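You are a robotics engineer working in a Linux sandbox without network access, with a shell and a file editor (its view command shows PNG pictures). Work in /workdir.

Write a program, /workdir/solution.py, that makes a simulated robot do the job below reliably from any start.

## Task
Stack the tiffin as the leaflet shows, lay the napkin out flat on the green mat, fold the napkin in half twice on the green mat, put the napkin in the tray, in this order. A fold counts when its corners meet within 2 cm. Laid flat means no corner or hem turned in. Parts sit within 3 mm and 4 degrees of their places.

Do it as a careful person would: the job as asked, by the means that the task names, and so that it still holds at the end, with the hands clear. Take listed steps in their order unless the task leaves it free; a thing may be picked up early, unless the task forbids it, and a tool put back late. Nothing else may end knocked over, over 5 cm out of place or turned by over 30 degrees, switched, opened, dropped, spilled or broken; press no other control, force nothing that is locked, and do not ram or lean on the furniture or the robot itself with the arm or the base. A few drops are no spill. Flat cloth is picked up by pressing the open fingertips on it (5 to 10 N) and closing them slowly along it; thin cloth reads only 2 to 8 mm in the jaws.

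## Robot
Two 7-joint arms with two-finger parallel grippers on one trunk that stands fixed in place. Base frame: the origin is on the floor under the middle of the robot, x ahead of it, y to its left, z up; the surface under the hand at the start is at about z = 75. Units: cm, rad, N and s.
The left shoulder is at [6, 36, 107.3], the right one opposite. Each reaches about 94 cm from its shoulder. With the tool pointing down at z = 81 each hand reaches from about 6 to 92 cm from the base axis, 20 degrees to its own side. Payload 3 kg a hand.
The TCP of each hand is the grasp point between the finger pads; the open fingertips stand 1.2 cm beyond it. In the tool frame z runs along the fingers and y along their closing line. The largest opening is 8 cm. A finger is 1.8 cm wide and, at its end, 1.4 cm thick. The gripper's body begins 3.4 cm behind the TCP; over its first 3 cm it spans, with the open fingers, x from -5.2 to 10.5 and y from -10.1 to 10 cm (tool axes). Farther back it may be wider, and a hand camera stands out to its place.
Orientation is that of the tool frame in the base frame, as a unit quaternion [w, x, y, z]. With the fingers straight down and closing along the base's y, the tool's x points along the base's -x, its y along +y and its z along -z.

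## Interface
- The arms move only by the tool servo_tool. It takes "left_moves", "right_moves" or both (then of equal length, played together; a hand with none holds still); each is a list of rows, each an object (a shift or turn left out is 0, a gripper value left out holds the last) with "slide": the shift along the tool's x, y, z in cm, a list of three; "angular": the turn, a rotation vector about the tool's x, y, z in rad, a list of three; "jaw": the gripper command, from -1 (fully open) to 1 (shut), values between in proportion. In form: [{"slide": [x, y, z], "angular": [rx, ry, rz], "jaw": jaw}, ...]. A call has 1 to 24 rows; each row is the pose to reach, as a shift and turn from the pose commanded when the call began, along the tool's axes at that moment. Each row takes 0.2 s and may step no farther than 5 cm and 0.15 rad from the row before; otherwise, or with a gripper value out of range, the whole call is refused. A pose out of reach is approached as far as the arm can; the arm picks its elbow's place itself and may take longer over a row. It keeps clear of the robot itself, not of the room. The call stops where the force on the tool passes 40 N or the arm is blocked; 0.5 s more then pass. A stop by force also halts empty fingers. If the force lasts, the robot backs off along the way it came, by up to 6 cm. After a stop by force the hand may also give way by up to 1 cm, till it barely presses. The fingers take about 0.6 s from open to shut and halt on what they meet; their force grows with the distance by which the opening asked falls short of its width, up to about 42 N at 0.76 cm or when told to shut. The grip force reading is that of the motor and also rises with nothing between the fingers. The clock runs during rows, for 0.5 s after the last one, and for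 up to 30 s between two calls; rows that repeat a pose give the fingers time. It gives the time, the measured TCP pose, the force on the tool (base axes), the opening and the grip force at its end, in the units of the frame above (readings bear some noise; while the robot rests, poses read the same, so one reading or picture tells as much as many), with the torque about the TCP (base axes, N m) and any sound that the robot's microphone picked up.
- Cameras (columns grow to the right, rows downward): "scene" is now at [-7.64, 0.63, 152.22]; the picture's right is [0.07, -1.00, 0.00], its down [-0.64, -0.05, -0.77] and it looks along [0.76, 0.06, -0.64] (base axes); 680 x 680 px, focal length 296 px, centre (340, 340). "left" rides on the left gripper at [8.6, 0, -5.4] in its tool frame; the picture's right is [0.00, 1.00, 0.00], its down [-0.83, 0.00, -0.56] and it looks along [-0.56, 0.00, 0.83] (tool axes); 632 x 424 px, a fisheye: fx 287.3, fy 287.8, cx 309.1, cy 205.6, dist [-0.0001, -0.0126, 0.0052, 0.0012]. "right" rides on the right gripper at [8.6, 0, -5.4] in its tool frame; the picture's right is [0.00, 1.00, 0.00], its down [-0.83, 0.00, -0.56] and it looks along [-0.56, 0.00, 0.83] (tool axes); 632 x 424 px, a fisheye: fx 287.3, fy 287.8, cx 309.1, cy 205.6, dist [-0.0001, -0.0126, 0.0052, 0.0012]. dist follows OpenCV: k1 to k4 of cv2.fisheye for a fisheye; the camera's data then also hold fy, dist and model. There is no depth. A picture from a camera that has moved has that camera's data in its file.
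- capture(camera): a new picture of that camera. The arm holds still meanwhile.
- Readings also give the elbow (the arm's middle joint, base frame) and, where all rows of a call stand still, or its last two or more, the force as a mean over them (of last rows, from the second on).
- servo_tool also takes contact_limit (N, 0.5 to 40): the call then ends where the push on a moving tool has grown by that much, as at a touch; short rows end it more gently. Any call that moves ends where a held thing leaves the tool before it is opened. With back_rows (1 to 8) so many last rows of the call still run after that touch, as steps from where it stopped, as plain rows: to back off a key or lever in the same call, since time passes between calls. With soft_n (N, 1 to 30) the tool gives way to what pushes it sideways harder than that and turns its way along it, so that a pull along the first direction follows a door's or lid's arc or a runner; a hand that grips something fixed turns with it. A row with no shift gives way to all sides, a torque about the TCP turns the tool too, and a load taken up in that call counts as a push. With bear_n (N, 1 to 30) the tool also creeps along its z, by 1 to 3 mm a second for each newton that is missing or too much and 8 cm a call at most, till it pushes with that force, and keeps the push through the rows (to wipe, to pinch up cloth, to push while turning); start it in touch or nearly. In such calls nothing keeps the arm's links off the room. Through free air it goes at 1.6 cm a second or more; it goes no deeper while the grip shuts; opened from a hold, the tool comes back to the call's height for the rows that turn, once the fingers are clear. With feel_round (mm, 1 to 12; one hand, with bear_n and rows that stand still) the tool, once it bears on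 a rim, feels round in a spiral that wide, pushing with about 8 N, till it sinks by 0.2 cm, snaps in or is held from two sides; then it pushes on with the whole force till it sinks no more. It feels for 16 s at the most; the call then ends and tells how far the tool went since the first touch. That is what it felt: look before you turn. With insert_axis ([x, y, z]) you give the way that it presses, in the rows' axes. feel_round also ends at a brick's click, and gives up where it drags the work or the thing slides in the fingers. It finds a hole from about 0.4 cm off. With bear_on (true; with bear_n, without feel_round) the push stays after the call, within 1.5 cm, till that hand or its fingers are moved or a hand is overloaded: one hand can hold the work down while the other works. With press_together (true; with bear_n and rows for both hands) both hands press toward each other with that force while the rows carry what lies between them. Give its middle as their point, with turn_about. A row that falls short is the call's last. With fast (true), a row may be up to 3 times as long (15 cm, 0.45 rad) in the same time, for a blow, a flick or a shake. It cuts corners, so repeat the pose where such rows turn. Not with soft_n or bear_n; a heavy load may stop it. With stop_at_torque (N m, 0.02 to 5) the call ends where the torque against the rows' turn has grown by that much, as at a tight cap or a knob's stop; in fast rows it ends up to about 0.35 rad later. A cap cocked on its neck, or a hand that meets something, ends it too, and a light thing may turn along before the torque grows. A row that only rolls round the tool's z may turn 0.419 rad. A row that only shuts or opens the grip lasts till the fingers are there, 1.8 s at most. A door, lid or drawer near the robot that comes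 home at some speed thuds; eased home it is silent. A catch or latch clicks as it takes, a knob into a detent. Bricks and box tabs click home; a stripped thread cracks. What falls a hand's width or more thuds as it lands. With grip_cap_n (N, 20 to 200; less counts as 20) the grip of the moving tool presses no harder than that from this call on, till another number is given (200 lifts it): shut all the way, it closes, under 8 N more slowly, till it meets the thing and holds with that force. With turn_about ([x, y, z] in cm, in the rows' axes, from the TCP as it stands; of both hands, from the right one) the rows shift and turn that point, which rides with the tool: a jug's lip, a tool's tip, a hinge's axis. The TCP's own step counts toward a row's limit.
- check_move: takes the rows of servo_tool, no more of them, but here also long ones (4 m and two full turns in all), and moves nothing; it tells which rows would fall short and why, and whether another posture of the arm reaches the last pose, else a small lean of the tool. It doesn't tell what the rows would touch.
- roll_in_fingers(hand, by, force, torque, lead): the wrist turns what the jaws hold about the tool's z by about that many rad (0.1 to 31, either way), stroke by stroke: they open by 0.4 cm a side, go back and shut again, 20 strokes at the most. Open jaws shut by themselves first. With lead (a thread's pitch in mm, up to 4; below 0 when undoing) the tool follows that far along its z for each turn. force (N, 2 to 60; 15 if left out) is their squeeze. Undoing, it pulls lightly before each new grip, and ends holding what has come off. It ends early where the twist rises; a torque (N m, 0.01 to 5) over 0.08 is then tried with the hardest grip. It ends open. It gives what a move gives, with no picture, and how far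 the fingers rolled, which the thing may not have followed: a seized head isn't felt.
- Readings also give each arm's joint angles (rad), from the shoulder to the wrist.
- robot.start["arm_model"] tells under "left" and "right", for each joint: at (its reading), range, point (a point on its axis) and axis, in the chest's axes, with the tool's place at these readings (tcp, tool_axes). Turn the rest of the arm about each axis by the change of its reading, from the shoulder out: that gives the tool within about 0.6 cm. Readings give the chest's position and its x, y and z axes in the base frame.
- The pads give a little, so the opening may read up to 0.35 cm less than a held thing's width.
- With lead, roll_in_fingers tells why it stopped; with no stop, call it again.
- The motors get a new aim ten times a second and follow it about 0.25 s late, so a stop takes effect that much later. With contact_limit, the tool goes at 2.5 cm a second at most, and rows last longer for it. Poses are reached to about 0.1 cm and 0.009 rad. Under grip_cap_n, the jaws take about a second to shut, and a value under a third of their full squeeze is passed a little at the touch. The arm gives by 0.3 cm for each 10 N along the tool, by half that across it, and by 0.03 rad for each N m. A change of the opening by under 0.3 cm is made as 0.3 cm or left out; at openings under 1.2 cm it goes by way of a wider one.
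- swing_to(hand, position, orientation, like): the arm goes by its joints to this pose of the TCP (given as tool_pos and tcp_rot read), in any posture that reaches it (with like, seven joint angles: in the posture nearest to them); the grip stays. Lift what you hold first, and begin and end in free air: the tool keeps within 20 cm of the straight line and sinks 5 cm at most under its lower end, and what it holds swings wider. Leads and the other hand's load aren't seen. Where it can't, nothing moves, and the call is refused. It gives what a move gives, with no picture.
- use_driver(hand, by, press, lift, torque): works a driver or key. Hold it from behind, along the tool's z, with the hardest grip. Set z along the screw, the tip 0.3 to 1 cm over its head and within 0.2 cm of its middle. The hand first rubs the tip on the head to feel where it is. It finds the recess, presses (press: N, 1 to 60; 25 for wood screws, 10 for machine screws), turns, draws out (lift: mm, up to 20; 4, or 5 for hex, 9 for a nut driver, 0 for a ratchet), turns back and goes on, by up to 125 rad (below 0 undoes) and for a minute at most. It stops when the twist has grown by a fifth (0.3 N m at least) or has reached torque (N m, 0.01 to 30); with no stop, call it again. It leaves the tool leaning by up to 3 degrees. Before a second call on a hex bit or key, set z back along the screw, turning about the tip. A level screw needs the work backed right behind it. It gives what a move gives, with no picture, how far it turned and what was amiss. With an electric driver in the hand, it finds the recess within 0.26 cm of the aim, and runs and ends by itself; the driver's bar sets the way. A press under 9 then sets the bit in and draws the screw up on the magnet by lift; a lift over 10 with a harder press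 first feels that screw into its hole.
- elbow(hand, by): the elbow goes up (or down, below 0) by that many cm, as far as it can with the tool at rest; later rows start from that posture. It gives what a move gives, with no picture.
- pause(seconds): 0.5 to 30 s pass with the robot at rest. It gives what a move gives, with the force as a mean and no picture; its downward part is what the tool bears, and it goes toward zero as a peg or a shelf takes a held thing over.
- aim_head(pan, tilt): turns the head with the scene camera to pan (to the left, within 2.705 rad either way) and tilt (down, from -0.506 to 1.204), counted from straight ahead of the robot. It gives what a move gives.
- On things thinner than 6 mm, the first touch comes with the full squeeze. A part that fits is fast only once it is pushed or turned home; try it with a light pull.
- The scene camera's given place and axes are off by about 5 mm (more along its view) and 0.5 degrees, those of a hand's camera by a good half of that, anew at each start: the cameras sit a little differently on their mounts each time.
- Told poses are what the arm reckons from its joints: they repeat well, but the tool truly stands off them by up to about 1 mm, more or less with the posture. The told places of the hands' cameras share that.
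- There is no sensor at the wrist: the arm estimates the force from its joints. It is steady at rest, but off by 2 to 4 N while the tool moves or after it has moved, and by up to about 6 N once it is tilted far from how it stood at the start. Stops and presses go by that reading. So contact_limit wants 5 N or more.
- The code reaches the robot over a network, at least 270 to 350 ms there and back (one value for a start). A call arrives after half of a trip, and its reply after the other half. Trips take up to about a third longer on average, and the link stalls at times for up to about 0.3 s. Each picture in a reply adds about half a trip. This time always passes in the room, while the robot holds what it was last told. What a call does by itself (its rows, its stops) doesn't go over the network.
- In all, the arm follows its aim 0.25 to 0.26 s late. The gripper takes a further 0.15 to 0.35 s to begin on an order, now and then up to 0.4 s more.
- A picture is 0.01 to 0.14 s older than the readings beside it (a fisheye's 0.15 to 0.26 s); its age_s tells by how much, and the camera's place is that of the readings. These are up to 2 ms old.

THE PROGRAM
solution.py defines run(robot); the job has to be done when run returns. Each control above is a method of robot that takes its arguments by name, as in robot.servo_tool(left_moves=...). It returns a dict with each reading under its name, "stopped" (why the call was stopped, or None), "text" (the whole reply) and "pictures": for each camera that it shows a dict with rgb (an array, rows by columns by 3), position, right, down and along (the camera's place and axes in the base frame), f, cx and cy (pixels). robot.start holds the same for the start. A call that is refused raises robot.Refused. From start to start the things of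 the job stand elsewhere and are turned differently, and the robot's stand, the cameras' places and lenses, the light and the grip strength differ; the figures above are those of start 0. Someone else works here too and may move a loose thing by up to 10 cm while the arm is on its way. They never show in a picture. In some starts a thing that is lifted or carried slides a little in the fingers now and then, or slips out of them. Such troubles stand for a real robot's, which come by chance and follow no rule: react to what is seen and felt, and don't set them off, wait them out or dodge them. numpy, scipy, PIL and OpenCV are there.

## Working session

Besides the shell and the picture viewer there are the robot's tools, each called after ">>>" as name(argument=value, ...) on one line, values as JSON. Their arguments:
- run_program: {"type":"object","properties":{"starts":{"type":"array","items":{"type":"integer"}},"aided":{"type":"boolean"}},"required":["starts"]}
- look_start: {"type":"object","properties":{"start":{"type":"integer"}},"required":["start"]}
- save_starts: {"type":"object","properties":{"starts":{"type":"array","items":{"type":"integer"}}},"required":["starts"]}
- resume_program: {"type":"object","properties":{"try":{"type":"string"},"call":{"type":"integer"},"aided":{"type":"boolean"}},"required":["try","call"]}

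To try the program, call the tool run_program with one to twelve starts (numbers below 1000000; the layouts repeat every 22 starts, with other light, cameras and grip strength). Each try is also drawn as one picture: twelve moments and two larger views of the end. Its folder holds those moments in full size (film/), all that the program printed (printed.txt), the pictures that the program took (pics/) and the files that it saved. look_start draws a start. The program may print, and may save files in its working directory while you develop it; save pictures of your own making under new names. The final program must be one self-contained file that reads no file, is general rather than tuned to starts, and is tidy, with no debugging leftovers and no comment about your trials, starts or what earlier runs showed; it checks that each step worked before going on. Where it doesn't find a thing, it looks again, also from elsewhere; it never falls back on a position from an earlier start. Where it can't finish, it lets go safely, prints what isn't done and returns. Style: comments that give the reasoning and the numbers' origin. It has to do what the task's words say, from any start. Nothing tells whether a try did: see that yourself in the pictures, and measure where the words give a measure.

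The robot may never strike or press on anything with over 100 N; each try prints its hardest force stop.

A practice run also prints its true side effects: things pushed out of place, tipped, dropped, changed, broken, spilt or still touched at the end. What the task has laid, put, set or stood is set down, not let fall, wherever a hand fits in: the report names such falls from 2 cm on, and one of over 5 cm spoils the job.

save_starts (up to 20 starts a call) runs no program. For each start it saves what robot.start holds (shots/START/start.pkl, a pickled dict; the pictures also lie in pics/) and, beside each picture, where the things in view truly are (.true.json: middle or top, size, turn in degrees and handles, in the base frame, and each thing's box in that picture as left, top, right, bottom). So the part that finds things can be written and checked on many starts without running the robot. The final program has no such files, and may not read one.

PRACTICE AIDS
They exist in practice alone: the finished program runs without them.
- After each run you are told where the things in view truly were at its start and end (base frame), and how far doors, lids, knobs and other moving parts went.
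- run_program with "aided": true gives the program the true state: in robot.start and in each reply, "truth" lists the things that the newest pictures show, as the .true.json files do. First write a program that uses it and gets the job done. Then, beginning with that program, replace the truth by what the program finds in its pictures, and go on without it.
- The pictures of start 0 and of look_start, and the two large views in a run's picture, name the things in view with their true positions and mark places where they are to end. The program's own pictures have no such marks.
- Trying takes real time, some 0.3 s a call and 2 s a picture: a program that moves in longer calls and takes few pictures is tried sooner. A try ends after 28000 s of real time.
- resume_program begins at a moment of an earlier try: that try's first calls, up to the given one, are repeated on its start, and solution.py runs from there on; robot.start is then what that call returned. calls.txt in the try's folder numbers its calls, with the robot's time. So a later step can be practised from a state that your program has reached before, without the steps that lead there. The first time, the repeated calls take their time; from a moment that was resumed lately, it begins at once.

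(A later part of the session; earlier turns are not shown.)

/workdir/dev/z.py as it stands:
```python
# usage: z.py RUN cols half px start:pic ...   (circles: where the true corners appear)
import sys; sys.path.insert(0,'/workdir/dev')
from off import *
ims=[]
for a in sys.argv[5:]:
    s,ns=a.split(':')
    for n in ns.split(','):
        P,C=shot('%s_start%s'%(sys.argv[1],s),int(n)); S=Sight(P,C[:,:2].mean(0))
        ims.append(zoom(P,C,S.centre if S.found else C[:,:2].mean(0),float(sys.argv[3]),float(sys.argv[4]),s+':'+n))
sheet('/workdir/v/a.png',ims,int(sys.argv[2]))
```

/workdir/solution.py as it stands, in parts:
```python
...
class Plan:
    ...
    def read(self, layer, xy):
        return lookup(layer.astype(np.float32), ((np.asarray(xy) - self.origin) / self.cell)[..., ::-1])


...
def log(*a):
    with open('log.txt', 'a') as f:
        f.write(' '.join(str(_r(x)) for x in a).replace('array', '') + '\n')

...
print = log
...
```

View /workdir/v/a.png

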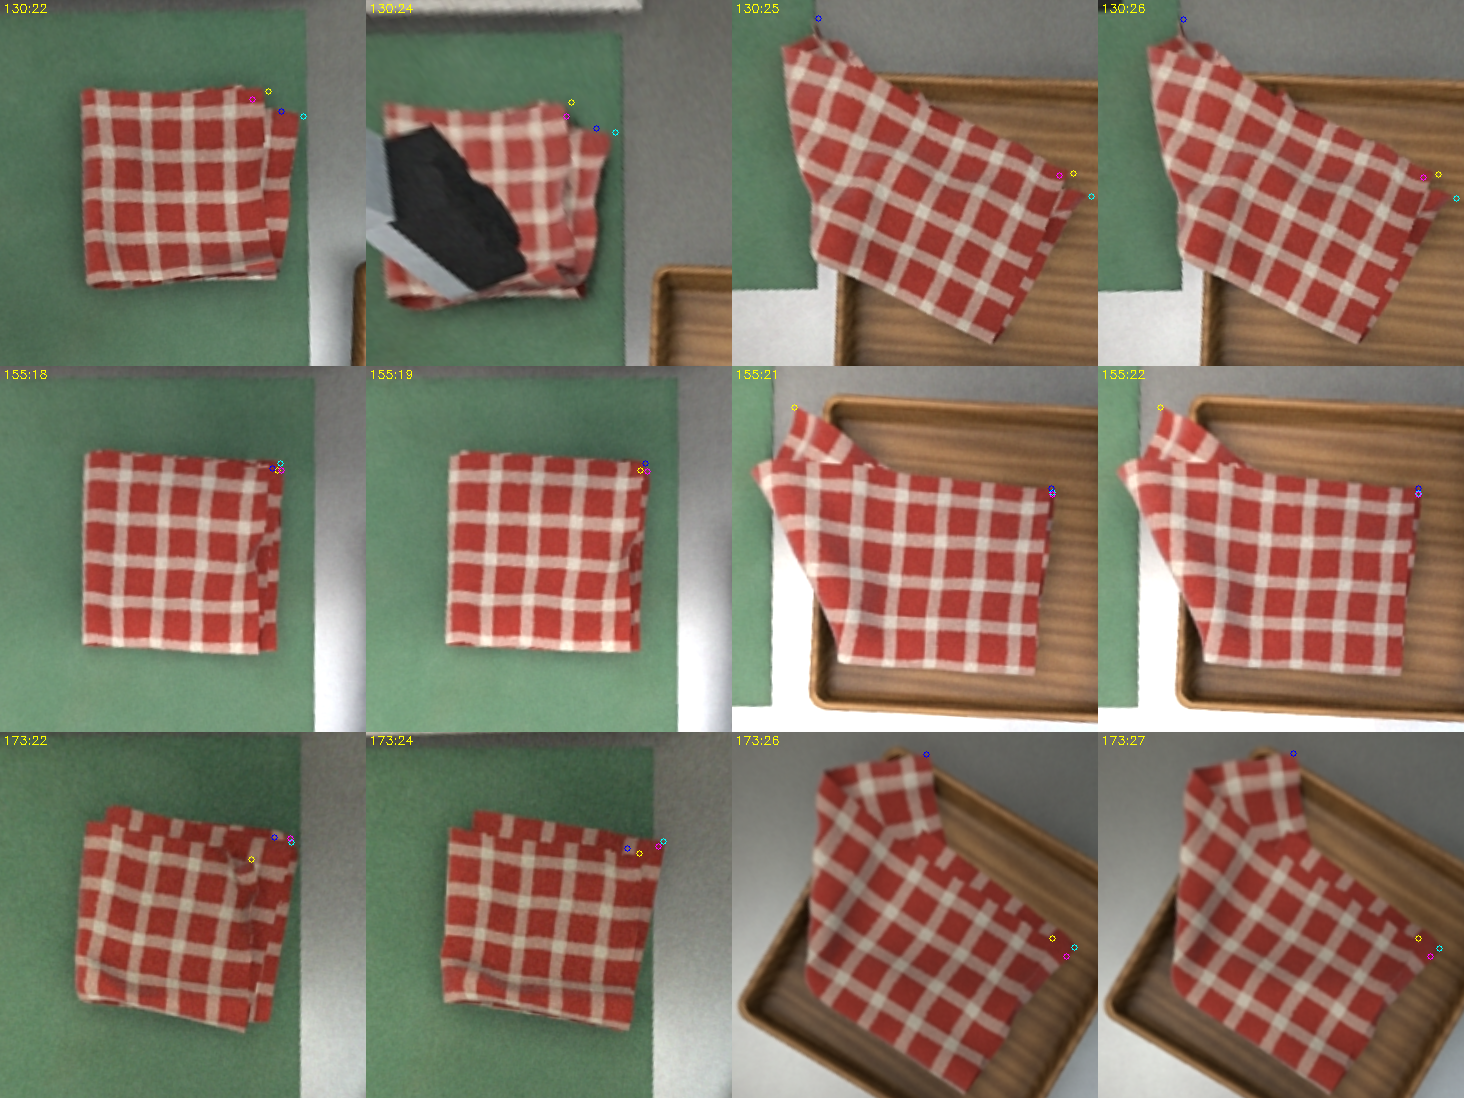

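```bash
cd /workdir; tail -42 runs/073_start155/calls.txt | cut -c1-200 | head -24; cat dev/dbg.py; for r in 069 070 071 072; do for d in runs/${r}_start*; do if grep -q "> put_in_tray" $d/log.txt; then echo "== $d"; sed -n '/> put_in_tray/,/TRAY/p' $d/log.txt | grep -E "carry|gather|TRAY|VARI|pic" | cut -c1-150 | sed -n '2,4p;$p'; fi; done; done
```

```text
216 555.6 s capture
217 560.2 s servo_tool
218 562.2 s servo_tool
219 564.2 s servo_tool
220 568.1 s servo_tool
221 572.5 s servo_tool
222 572.8 s capture
223 575.6 s servo_tool
224 575.9 s capture
225 579.7 s servo_tool
226 582.0 s servo_tool
227 584.3 s servo_tool
228 585.7 s servo_tool
229 590.2 s servo_tool
230 595.4 s servo_tool
231 600.8 s servo_tool
232 604.9 s servo_tool
233 605.2 s capture
234 609.3 s servo_tool
235 611.6 s servo_tool
236 613.6 s servo_tool
237 615.0 s servo_tool
238 619.5 s servo_tool
239 622.9 s servo_tool


# ======== dev only
np.set_printoptions(suppress=True, linewidth=200)
def _r(x):
    if isinstance(x, (np.ndarray, np.floating, float)): return np.round(x, 2)
    if isinstance(x, dict): return {k: _r(v) for k, v in x.items()}
    if isinstance(x, (tuple, list)): return '(' + ' '.join(str(_r(v)) for v in x) + ')'
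    return x
def run(robot):
    import traceback
    try:
        main(robot)
    except GiveUp as e:
        log('GIVEUP', e)
    except Exception:
        log('CRASH', traceback.format_exc()[-900:])
def log(*a):
    with open('log.txt', 'a') as f:
        f.write(' '.join(str(_r(x)) for x in a).replace('array', '') + '\n')

_note = Arms.note
def note(self, r):
    extra = [l for l in r['text'].split('\n') if not l.startswith(('left_', 'right_', 'time_s', 'chest', 'head', 'taken', 'left joints', 'right joints', 'truth', 'stops so far'))]
    if extra and r.get('stopped') is not None and 'changed by as much' not in r['stopped'] or (extra and not r.get('stopped') and hasattr(self, 'reply')):
        log('   !!', r.get('time_s'), str(extra)[:300])
    return _note(self, r)
Arms.note = note

def truth(r, name, key='centre'):
    for t in r.get('truth', []):
        if t['name'] == name and key in t:
            return t

def nap(a, cam, tag=''):
    r = a.robot.capture(camera=cam)
    t = truth(r, 'napkin')
    if t:
        c = np.array(t['own_corners'])
        log('   NAP', tag, t['own_corners'], 'open', t['lies_open'], 'top', t['top_z'], 'sides', np.round(np.linalg.norm(c - np.roll(c, -1, 0), axis=1), 1))
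        return c
    log('   NAP', tag, 'not seen')

def say(a, tag, hands=HANDS):
    r = a.reply
    for h in hands:
        log(tag, h, 't', r['time_s'], a.at[h], 'F', r[h + '_wrist_force'], 'w', r[h + '_gripper_width'], 'q7', r[h + '_joint angles'][6], (r['stopped'] or '')[:20])
== runs/071_start96
   . gather True (7.85 0.65)
   @ gather
  pic25 r t584 65.6,-13.5,0.6 65.6,-13.2,1.4 65.4,-12.5,1.6 65.5,-12.5,0.1 open 0.21 top 3.0 sides [0.9 0.8 1.5 1.1] max 1.5
  pic28 r t622 66.4,-27.1,1.0 66.2,-27.2,1.5 66.8,-28.5,1.7 66.2,-27.5,0.4 open 0.25 top 3.0 sides [0.5 1.4 1.7 0.7] max 1.7
== runs/071_start98
   . gather True (7.84 0.31)
   @ gather
  pic27 r t663 64.7,-12.9,0.9 65.5,-14.1,0.7 64.9,-13.7,0.5 66.2,-11.3,0.1 open 0.21 top 2.7 sides [1.5 0.7 2.8 2.3] max 2.9
  pic30 r t700 64.5,-27.3,1.6 62.8,-24.6,1.9 63.2,-24.9,2.0 62.4,-25.3,1.2 open 0.25 top 2.8 sides [3.2 0.5 1.2 2.9] max 3.2
== runs/071_start99
   . gather True (7.05 0.65)
   @ gather
  pic27 r t539 65.4,-2.6,0.4 65.8,-3.3,0.4 65.4,-1.9,1.5 65.6,-2.4,0.1 open 0.19 top 3.4 sides [0.8 1.8 1.5 0.4] max 1.8
  pic30 r t579 66.8,-12.6,0.8 66.6,-12.3,0.9 67.5,-14.3,1.8 66.6,-12.2,0.4 open 0.25 top 3.2 sides [0.4 2.4 2.7 0.6] max 2.7
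== runs/072_start112
carry right [ 0.    0.    0.   -0.02  0.   -0.  ]
   . gather True (7.0 1.04)
   @ gather
TRAY True
== runs/072_start113
carry right [ 0.    0.    0.   -0.75  0.   -0.  ]
   . gather True (7.01 0.44)
   @ gather
TRAY True
== runs/072_start114
carry right [0.   0.   0.   0.02 0.   0.  ]
   . gather True (6.99 0.44)
   @ gather
TRAY False
== runs/072_start115
carry right [0.   0.   0.   0.07 0.   0.  ]
   . gather True (7.03 0.41)
   @ gather
TRAY False
== runs/072_start116
carry None None
TRAY False
TRAY False
== runs/072_start117
carry right [0.   0.   0.   0.08 0.   0.  ]
   . gather True (6.94 0.47)
   @ gather
TRAY True
== runs/072_start118
carry right [ 0.    0.    0.   -0.77  0.   -0.  ]
   . gather True (6.98 0.38)
   @ gather
TRAY True
== runs/072_start122
carry right [ 0.    0.    0.   -0.77  0.   -0.  ]
   . gather True (6.97 0.28)
   @ gather
TRAY False
== runs/072_start133
carry right [0. 0. 0. 0. 0. 0.]
   . gather True (3.51 0.96)
   @ gather
TRAY False
```

```bash
cd /workdir; for r in $(ls -d runs/0[4-7]*_start* | sed 's/_start.*//' | sort -u); do n=0; f=""; for d in ${r}_start*; do if grep -qs "put_in_tray" $d/log.txt; then n=$((n+1)); f=$d; fi; done; [ $n -gt 0 ] && echo "$r $n $(grep -A1 'def put_in_tray' $f/solution.py | tail -1 | cut -c1-150)"; done; python3 - <<'E'
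import re,glob,numpy as np
np.set_printoptions(suppress=True,precision=1,linewidth=200)
for d in sorted(glob.glob('runs/07[012]_start*')):
    L=open(d+'/log.txt').read().split('\n')
    for i,l in enumerate(L):
        if l.startswith('> put_in_tray'):
            pics=[x for x in L[i-6:] if x.strip().startswith('pic')]
            g=[x for x in L[i:] if 'gather' in x][:1]
            cs=lambda l: np.array([[float(v) for v in p.split(',')] for p in l.split()[3:7]])
            before=[x for x in L[:i] if x.strip().startswith('pic')][-1]
            c=cs(before); c=c[np.argsort(c[:,2])]
            print(d[5:],' '.join('%.1f,%.1f,%.1f'%tuple(p) for p in c-[*c[0,:2],0]),g[0].split()[-1] if g else None,[x.split()[-1] for x in L[i:] if x.strip().startswith('pic')][:8])
E
```

```text
runs/060 2         """Carries the folded napkin by its last fold, which holds all four layers."""
runs/068 7         """Tows the folded napkin over the rim by its last fold. Hung up, its layers would fan out."""
runs/071 3         """Tows the folded napkin over the rim by its last fold. Hung up, its layers would fan out."""
runs/072 9         """Carries the folded napkin by its open side, so that its layers can't part, and lays it in the tray."""
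runs/073 3         """Carries the folded napkin by an open side, so that its layers can't part, and lays it in the tray."""
071_start96 0.0,0.0,0.1 0.2,-0.9,0.6 0.0,-0.2,1.5 -0.2,0.4,1.7 0.65) ['1.7', '1.5', '1.7', '1.7', '1.7']
071_start98 0.0,0.0,0.3 -1.7,-1.4,0.4 -1.1,-1.7,1.0 -1.6,-0.7,1.2 0.31) ['2.2', '2.9', '3.2', '3.2', '3.2']
071_start99 0.0,0.0,0.1 -0.3,0.3,0.5 0.2,-0.4,0.6 -0.2,1.1,1.6 0.65) ['1.9', '1.8', '2.7', '2.7', '2.7']
072_start112 0.0,0.0,0.3 -1.0,-1.1,0.6 -1.3,-0.8,0.6 -1.4,0.2,1.3 1.04) ['1.7', '3.1', '3.6', '3.3', '1.9', '1.6', '1.6']
072_start113 0.0,0.0,0.3 0.8,-0.2,0.5 0.4,0.9,1.1 0.5,1.6,1.3 0.44) ['2.0', '2.4', '2.4', '2.5', '2.1', '2.0', '2.0']
072_start114 0.0,0.0,0.1 0.9,-0.4,0.2 0.7,-0.6,0.8 0.2,1.3,1.1 0.44) ['2.0', '3.0', '3.0', '3.3', '4.4', '3.6', '3.6']
072_start115 0.0,0.0,0.1 1.5,-1.5,0.8 -0.4,-1.1,1.1 1.2,1.4,1.3 0.41) ['3.0', '4.0', '4.1', '4.2', '3.7', '2.5', '2.5']
072_start116 0.0,0.0,0.2 -0.4,-0.4,0.9 1.0,-2.7,1.2 0.5,-3.4,1.4 None ['3.6']
072_start117 0.0,0.0,0.1 0.1,-0.2,0.3 0.1,0.9,0.5 -0.2,0.7,1.2 0.47) ['1.3', '3.0', '5.5', '5.0', '3.2', '2.2', '2.2']
072_start118 0.0,0.0,0.1 -0.7,1.2,0.2 0.1,-0.3,1.3 0.0,1.7,1.8 0.38) ['2.4', '3.5', '3.5', '3.4', '2.4', '2.6', '2.6']
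072_start122 0.0,0.0,0.3 -2.5,-0.3,0.8 -1.7,1.7,1.1 -2.1,-0.2,1.8 0.28) ['2.6', '3.4', '3.4', '3.4', '4.6', '3.7', '3.7']
072_start133 0.0,0.0,0.2 1.4,1.7,0.2 0.1,-0.4,1.3 0.0,-0.6,1.6 0.96) ['3.0', '3.9', '23.1', '11.5', '11.2', '11.1', '11.1']
```

```bash
cd /workdir; rm -f v/a.png; python3 dev/z.py 073 6 23 5.7 120:12,13,14,15,18,19 123:12,13,14,15,17,18 128:12,14,15,17,18,20 126:12,13,15,16,18,19,22,24,25,28 121:12,13
```

```text
(no output)
```

View /workdir/v/a.png

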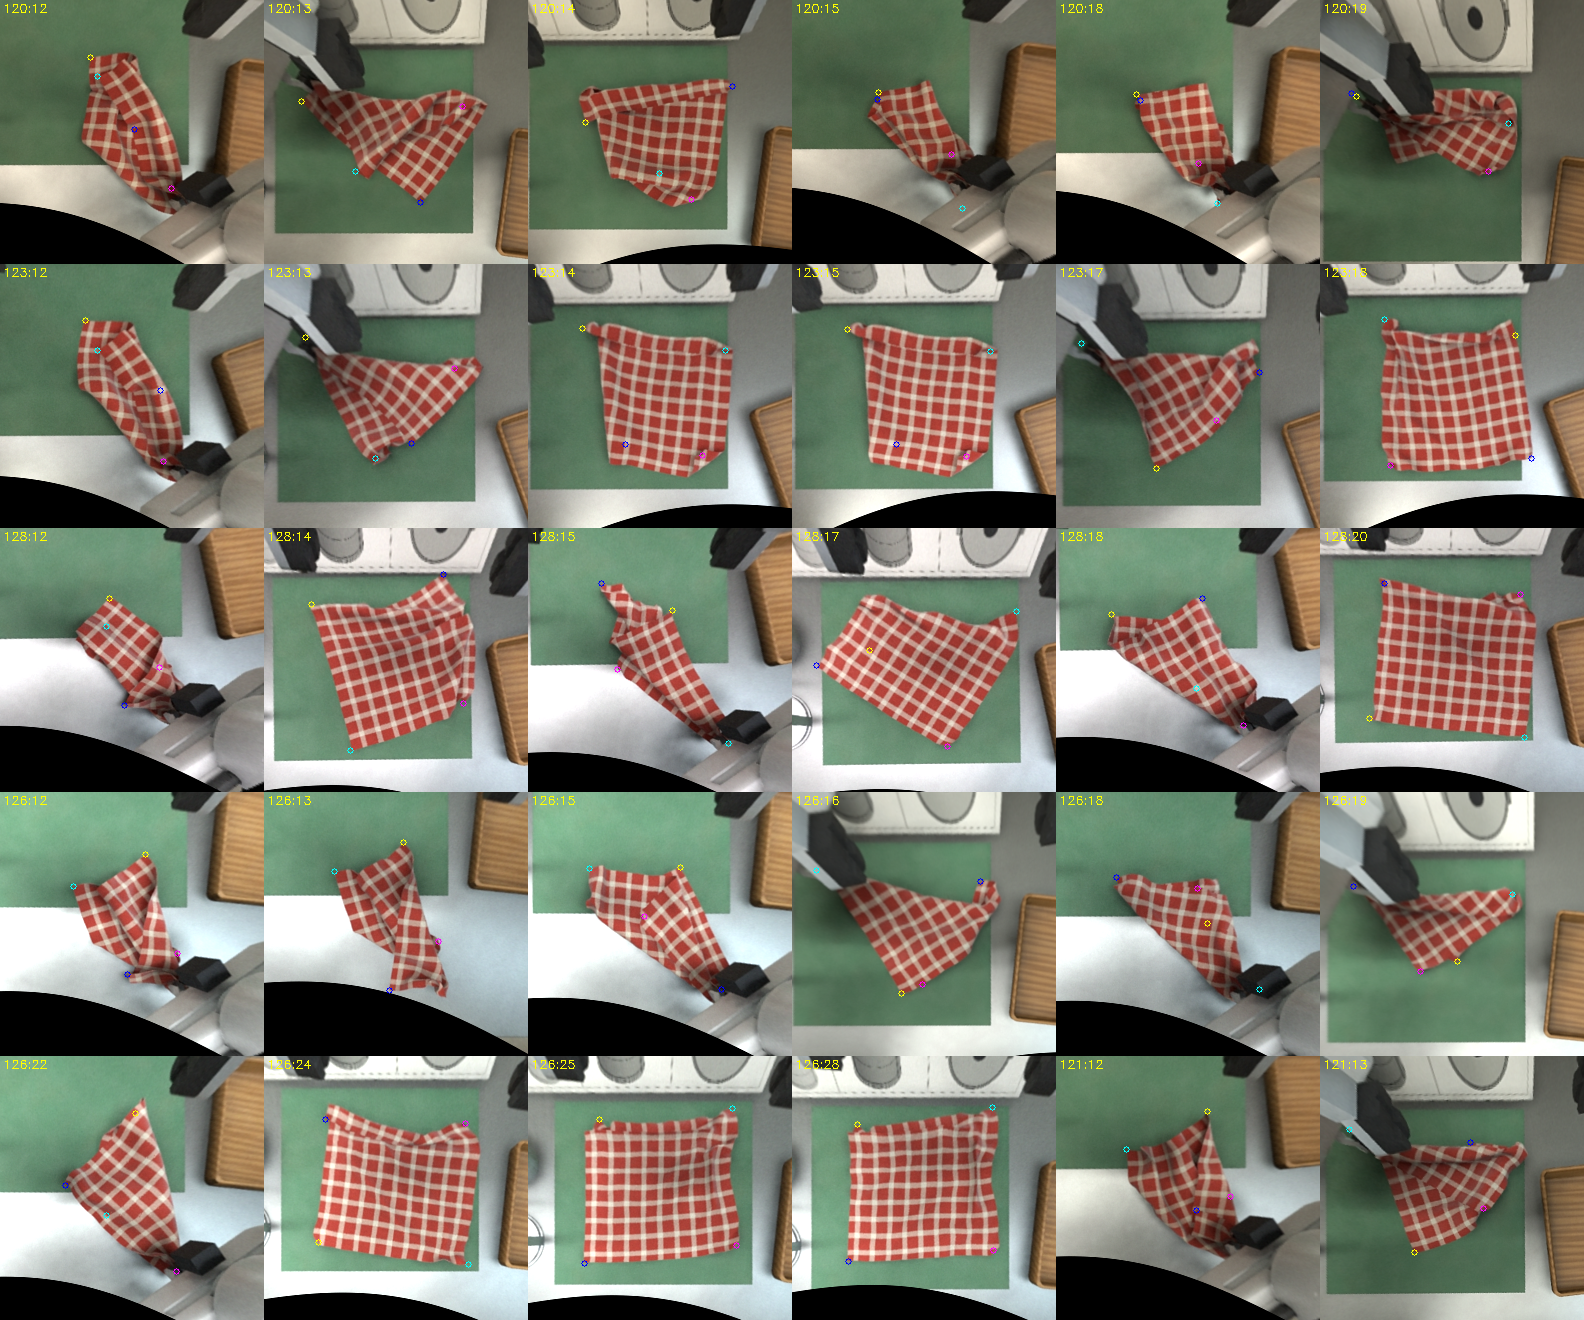

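```bash
cd /workdir; grep -nE "MOVED|!!|> |tight|lay False|joints|^mat|START" runs/073_start127/log.txt | cut -c1-260; for s in 120 121 123 124 127 128 130 155 173; do echo == $s; grep -E "^square|^ease|^stroke|VARIANT|> turn" runs/073_start$s/log.txt | uniq | cut -c1-120 | sed 's/  */ /g'; done
```

```text
1:START ((tray (54.1 -32.8 76.4)) (tiffin leaflet (92.3 3.7 88.3)))
2:mat [66.56  2.43 -0.   32.33 34.85] mounts [[(0.0238), (0.2631), (-0.1288), (0.0008), (0.0024), (-0.0007)], [(0.047), (0.307), (-0.2219), (-0.0001), (0.0046), (-0.0033)]]
6:> open_up
13:tight 21.11 22.08 (-2.4 -2.9 0.5) (-1.9 2.7 -0.6)
17:> turn_over
18:   joints l (63.58 10.86 76.59) (0.43 0.72 -0.02 1.88 0.03 0.55 1.7) (-4.9 1.4 4.0)
19:   !! 175.5 ['stopped in row 16 (left hand): the force on the tool passed its limit at 40 N (the readings are from after the stop); the commanded pose is now the measured one']
21:tight 21.38 22.79 (-1.6 -4.7 0.6) (-2.6 3.4 0.0)
23:   MOVED tiffin leaflet ((92.3 3.7 88.3) 198.1) (92.5 3.7 88.3) 199.9
34:> turn_over
36:   !! 325.6 ['stopped in row 4 (left hand): the held thing left the tool; the commanded pose is now the measured one']
37:tight 22.1 22.98 (-3.4 -0.5 1.9) (-1.6 0.3 -0.4)
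38:   . lay False (0.0 0.2)
40:> open_up
47:tight 27.6 29.81 (-1.3 0.7 2.2) (-1.7 1.4 0.0)
53:tight 21.57 23.62 (-1.4 -2.5 2.7) (-1.8 -0.3 -0.6)
56:> turn_over
58:tight 20.58 20.81 (-1.2 -3.7 3.0) (-2.3 3.4 0.7)
67:> turn_over
69:tight 23.01 22.94 (-1.9 1.7 3.2) (-0.2 -0.1 -0.8)
71:   MOVED tiffin leaflet ((92.5 3.7 88.3) 665.2) (92.7 3.7 88.3) 666.7
== 120
VARIANT -1.2
> turn_over
square 704.25 1.0 0.11 [0.49 1.1 1.51 0.56] [0.49 1.1 1.51 0.1 ] 16.56
ease 28 1.51 [ 78.88 -11.79] [ 79.53 -10.64]
stroke 14 1.1 [ 53.76 -12.17] [-0.67 -0.74]
square 692.03 1.0 0.3 [0.57 0.35 1.72 0.55] [0.57 0.32 1.72 0.28] 15.48
> turn_over
square 716.05 1.0 0.08 [0.46 0.68 0.53 0.35] [0.36 0.68 0.2 0.33] 13.08
== 121
VARIANT 0.0
> turn_over
square 690.29 1.0 0.1 [0.73 1.79 1.51 1.37] [0.73 1.79 0.62 1.37] 22.75
stroke 14 1.79 [53.91 -1.29] [-0.7 -0.72]
stroke 32 1.51 [78.66 4.46] [ 1. -0.]
ease 41 1.37 [78.03 24.21] [78.02 23.78]
square 702.21 1.0 0.27 [0.79 0.67 1.19 1.03] [0.79 0.6 0.69 1.03] 18.14
== 123
VARIANT -1.2
> turn_over
square 702.48 1.0 0.13 [1.02 0.61 0.56 0.87] [1.02 0.61 0.35 0.8 ] 19.0
stroke 0 1.02 [54.69 17.96] [-0.56 0.83]
square 694.8 0.99 0.22 [0.82 0.57 0.52 0.87] [0.82 0.57 0.49 0.87] 18.46
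> turn_over
square 702.55 1.0 0.5 [1.76 1.41 1.96 0.71] [1.76 1.41 1.96 0.22] 28.87
ease 28 1.96 [ 77.31 -12.25] [ 77.46 -11.11]
stroke 0 1.76 [52.44 13.25] [-0.72 0.69]
stroke 14 1.41 [ 52.69 -12.75] [-0.69 -0.73]
stroke 8 1.31 [52.31 -1.62] [-1. -0.03]
square 679.55 1.0 0.13 [0.58 1.43 3.15 0.95] [0.44 0.47 3.15 0.95] 27.86
stroke 31 1.1 [80.03 -6.45] [1. 0.06]
ease 42 0.95 [78.66 14.55] [78.7 13.82]
stroke 38 0.94 [79.03 7.43] [1. 0.06]
square 689.34 1.0 0.09 [0.56 0.61 1.56 1.52] [0.38 0.57 1.4 1.52] 21.92
== 124
VARIANT 0.0
> turn_over
square 711.19 1.0 0.23 [1.75 1.03 0.44 0.84] [1.75 1.03 0.26 0.16] 14.96
stroke 0 1.75 [52.37 12.88] [-0.72 0.7 ]
stroke 14 1.03 [ 52.87 -13.12] [-0.67 -0.74]
square 709.27 1.0 0.21 [1.4 0.64 0.39 0.34] [1.4 0.64 0.22 0.11] 12.13
> turn_over
square 719.1 1.0 0.15 [0.36 0.39 0.7 0.94] [0.28 0.28 0.43 0.94] 12.8
ease 42 0.94 [78.5 14.76] [78.49 14.15]
square 720.67 1.0 0.15 [0.37 0.38 0.59 0.79] [0.22 0.38 0.38 0.79] 13.67
== 127
VARIANT -1.2
> turn_over
square 688.42 1.0 0.18 [0.94 1.58 1.99 0.57] [0.65 1.58 1.99 0.19] 18.97
ease 28 1.99 [ 78.22 -11.7 ] [ 78.09 -10.8 ]
stroke 14 1.58 [ 54.35 -11.45] [-0.67 -0.74]
square 695.24 1.0 0.26 [0.61 0.73 1.9 0.54] [0.61 0.73 1.9 0.24] 18.04
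ease 29 1.9 [ 79.06 -11.58] [ 78.91 -10.64]
square 692.93 1.0 0.37 [0.71 0.61 1.92 0.52] [0.71 0.61 1.92 0.29] 16.7
> turn_over
square 688.84 1.0 0.15 [0.56 0.59 2.37 0.77] [0.3 0.51 2.37 0.77] 23.03
ease 28 2.37 [ 75.85 -13.17] [ 75.88 -12.14]
stroke 40 1.12 [78.97 9.46] [ 1. -0.05]
square 684.03 0.99 0.17 [0.57 0.49 2.59 1.09] [0.18 0.49 0.39 1.09] 23.16
> turn_over
== 128
VARIANT 0.0
> turn_over
square 696.13 1.0 0.29 [1.5 2.32 0.23 1.79] [0.5 2.32 0.09 1.79] 18.38
stroke 14 2.32 [53.72 -0.54] [-0.7 -0.72]
ease 42 1.79 [78.84 23.58] [78.84 24.06]
square 693.59 0.97 0.19 [0.58 1.28 0.78 1.02] [0.58 1.28 0. 1.02] 17.78
== 130
VARIANT -1.2
> turn_over
square 706.97 1.0 0.24 [0.53 1.26 1.72 0.4 ] [0.48 1.26 1.71 0.32] 20.5
ease 30 1.71 [79.01 -1.67] [78.91 -0.54]
stroke 14 1.26 [54.38 -2.17] [-0.66 -0.75]
square 684.89 1.0 0.28 [0.47 1.05 1.94 0.41] [0.45 1.05 1.75 0.31] 20.33
stroke 33 1.28 [80.73 9.07] [1. 0.07]
square 684.89 1.0 0.28 [0.47 1.05 1.94 0.41] [0.45 1.05 1.75 0.31] 20.33
> turn_over
square 708.45 0.99 0.32 [0.63 0.49 0.55 0.47] [0.63 0.49 0.35 0.3 ] 14.34
== 155
VARIANT -1.2
> turn_over
square 686.51 1.0 0.39 [0.37 0.43 1.14 0.38] [0.33 0. 0.58 0.26] 20.09
stroke 31 1.14 [ 78.75 -17. ] [ 1. -0.05]
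stroke 35 0.96 [78.75 -9.5 ] [ 1. -0.05]
square 680.26 0.98 0.32 [0.42 0.49 0.57 0.42] [0.41 0. 0.35 0.32] 14.64
== 173
VARIANT 0.0
> turn_over
square 699.89 1.0 0.22 [0.53 1.4 1.75 0.63] [0.32 1.4 1.75 0.63] 18.36
ease 28 1.75 [78.07 8.18] [77.95 9.16]
stroke 14 1.4 [53.94 8.8 ] [-0.7 -0.71]
square 696.45 1.0 0.15 [0.48 0.82 1.62 0.7 ] [0.23 0.82 1.62 0.7 ] 17.69
> turn_over
square 704.43 1.0 0.23 [0.46 0.48 0.89 0.63] [0.35 0.48 0.6 0.63] 13.37
```

```bash
cd /workdir; rm -f v/a.png; python3 dev/z.py 073 5 17 9.3 120:25,26,27 123:19,20,21,22,23 127:15,17,22,23,24 130:15,16,17 124:21,22,23,24
```

```text
(no output)
```

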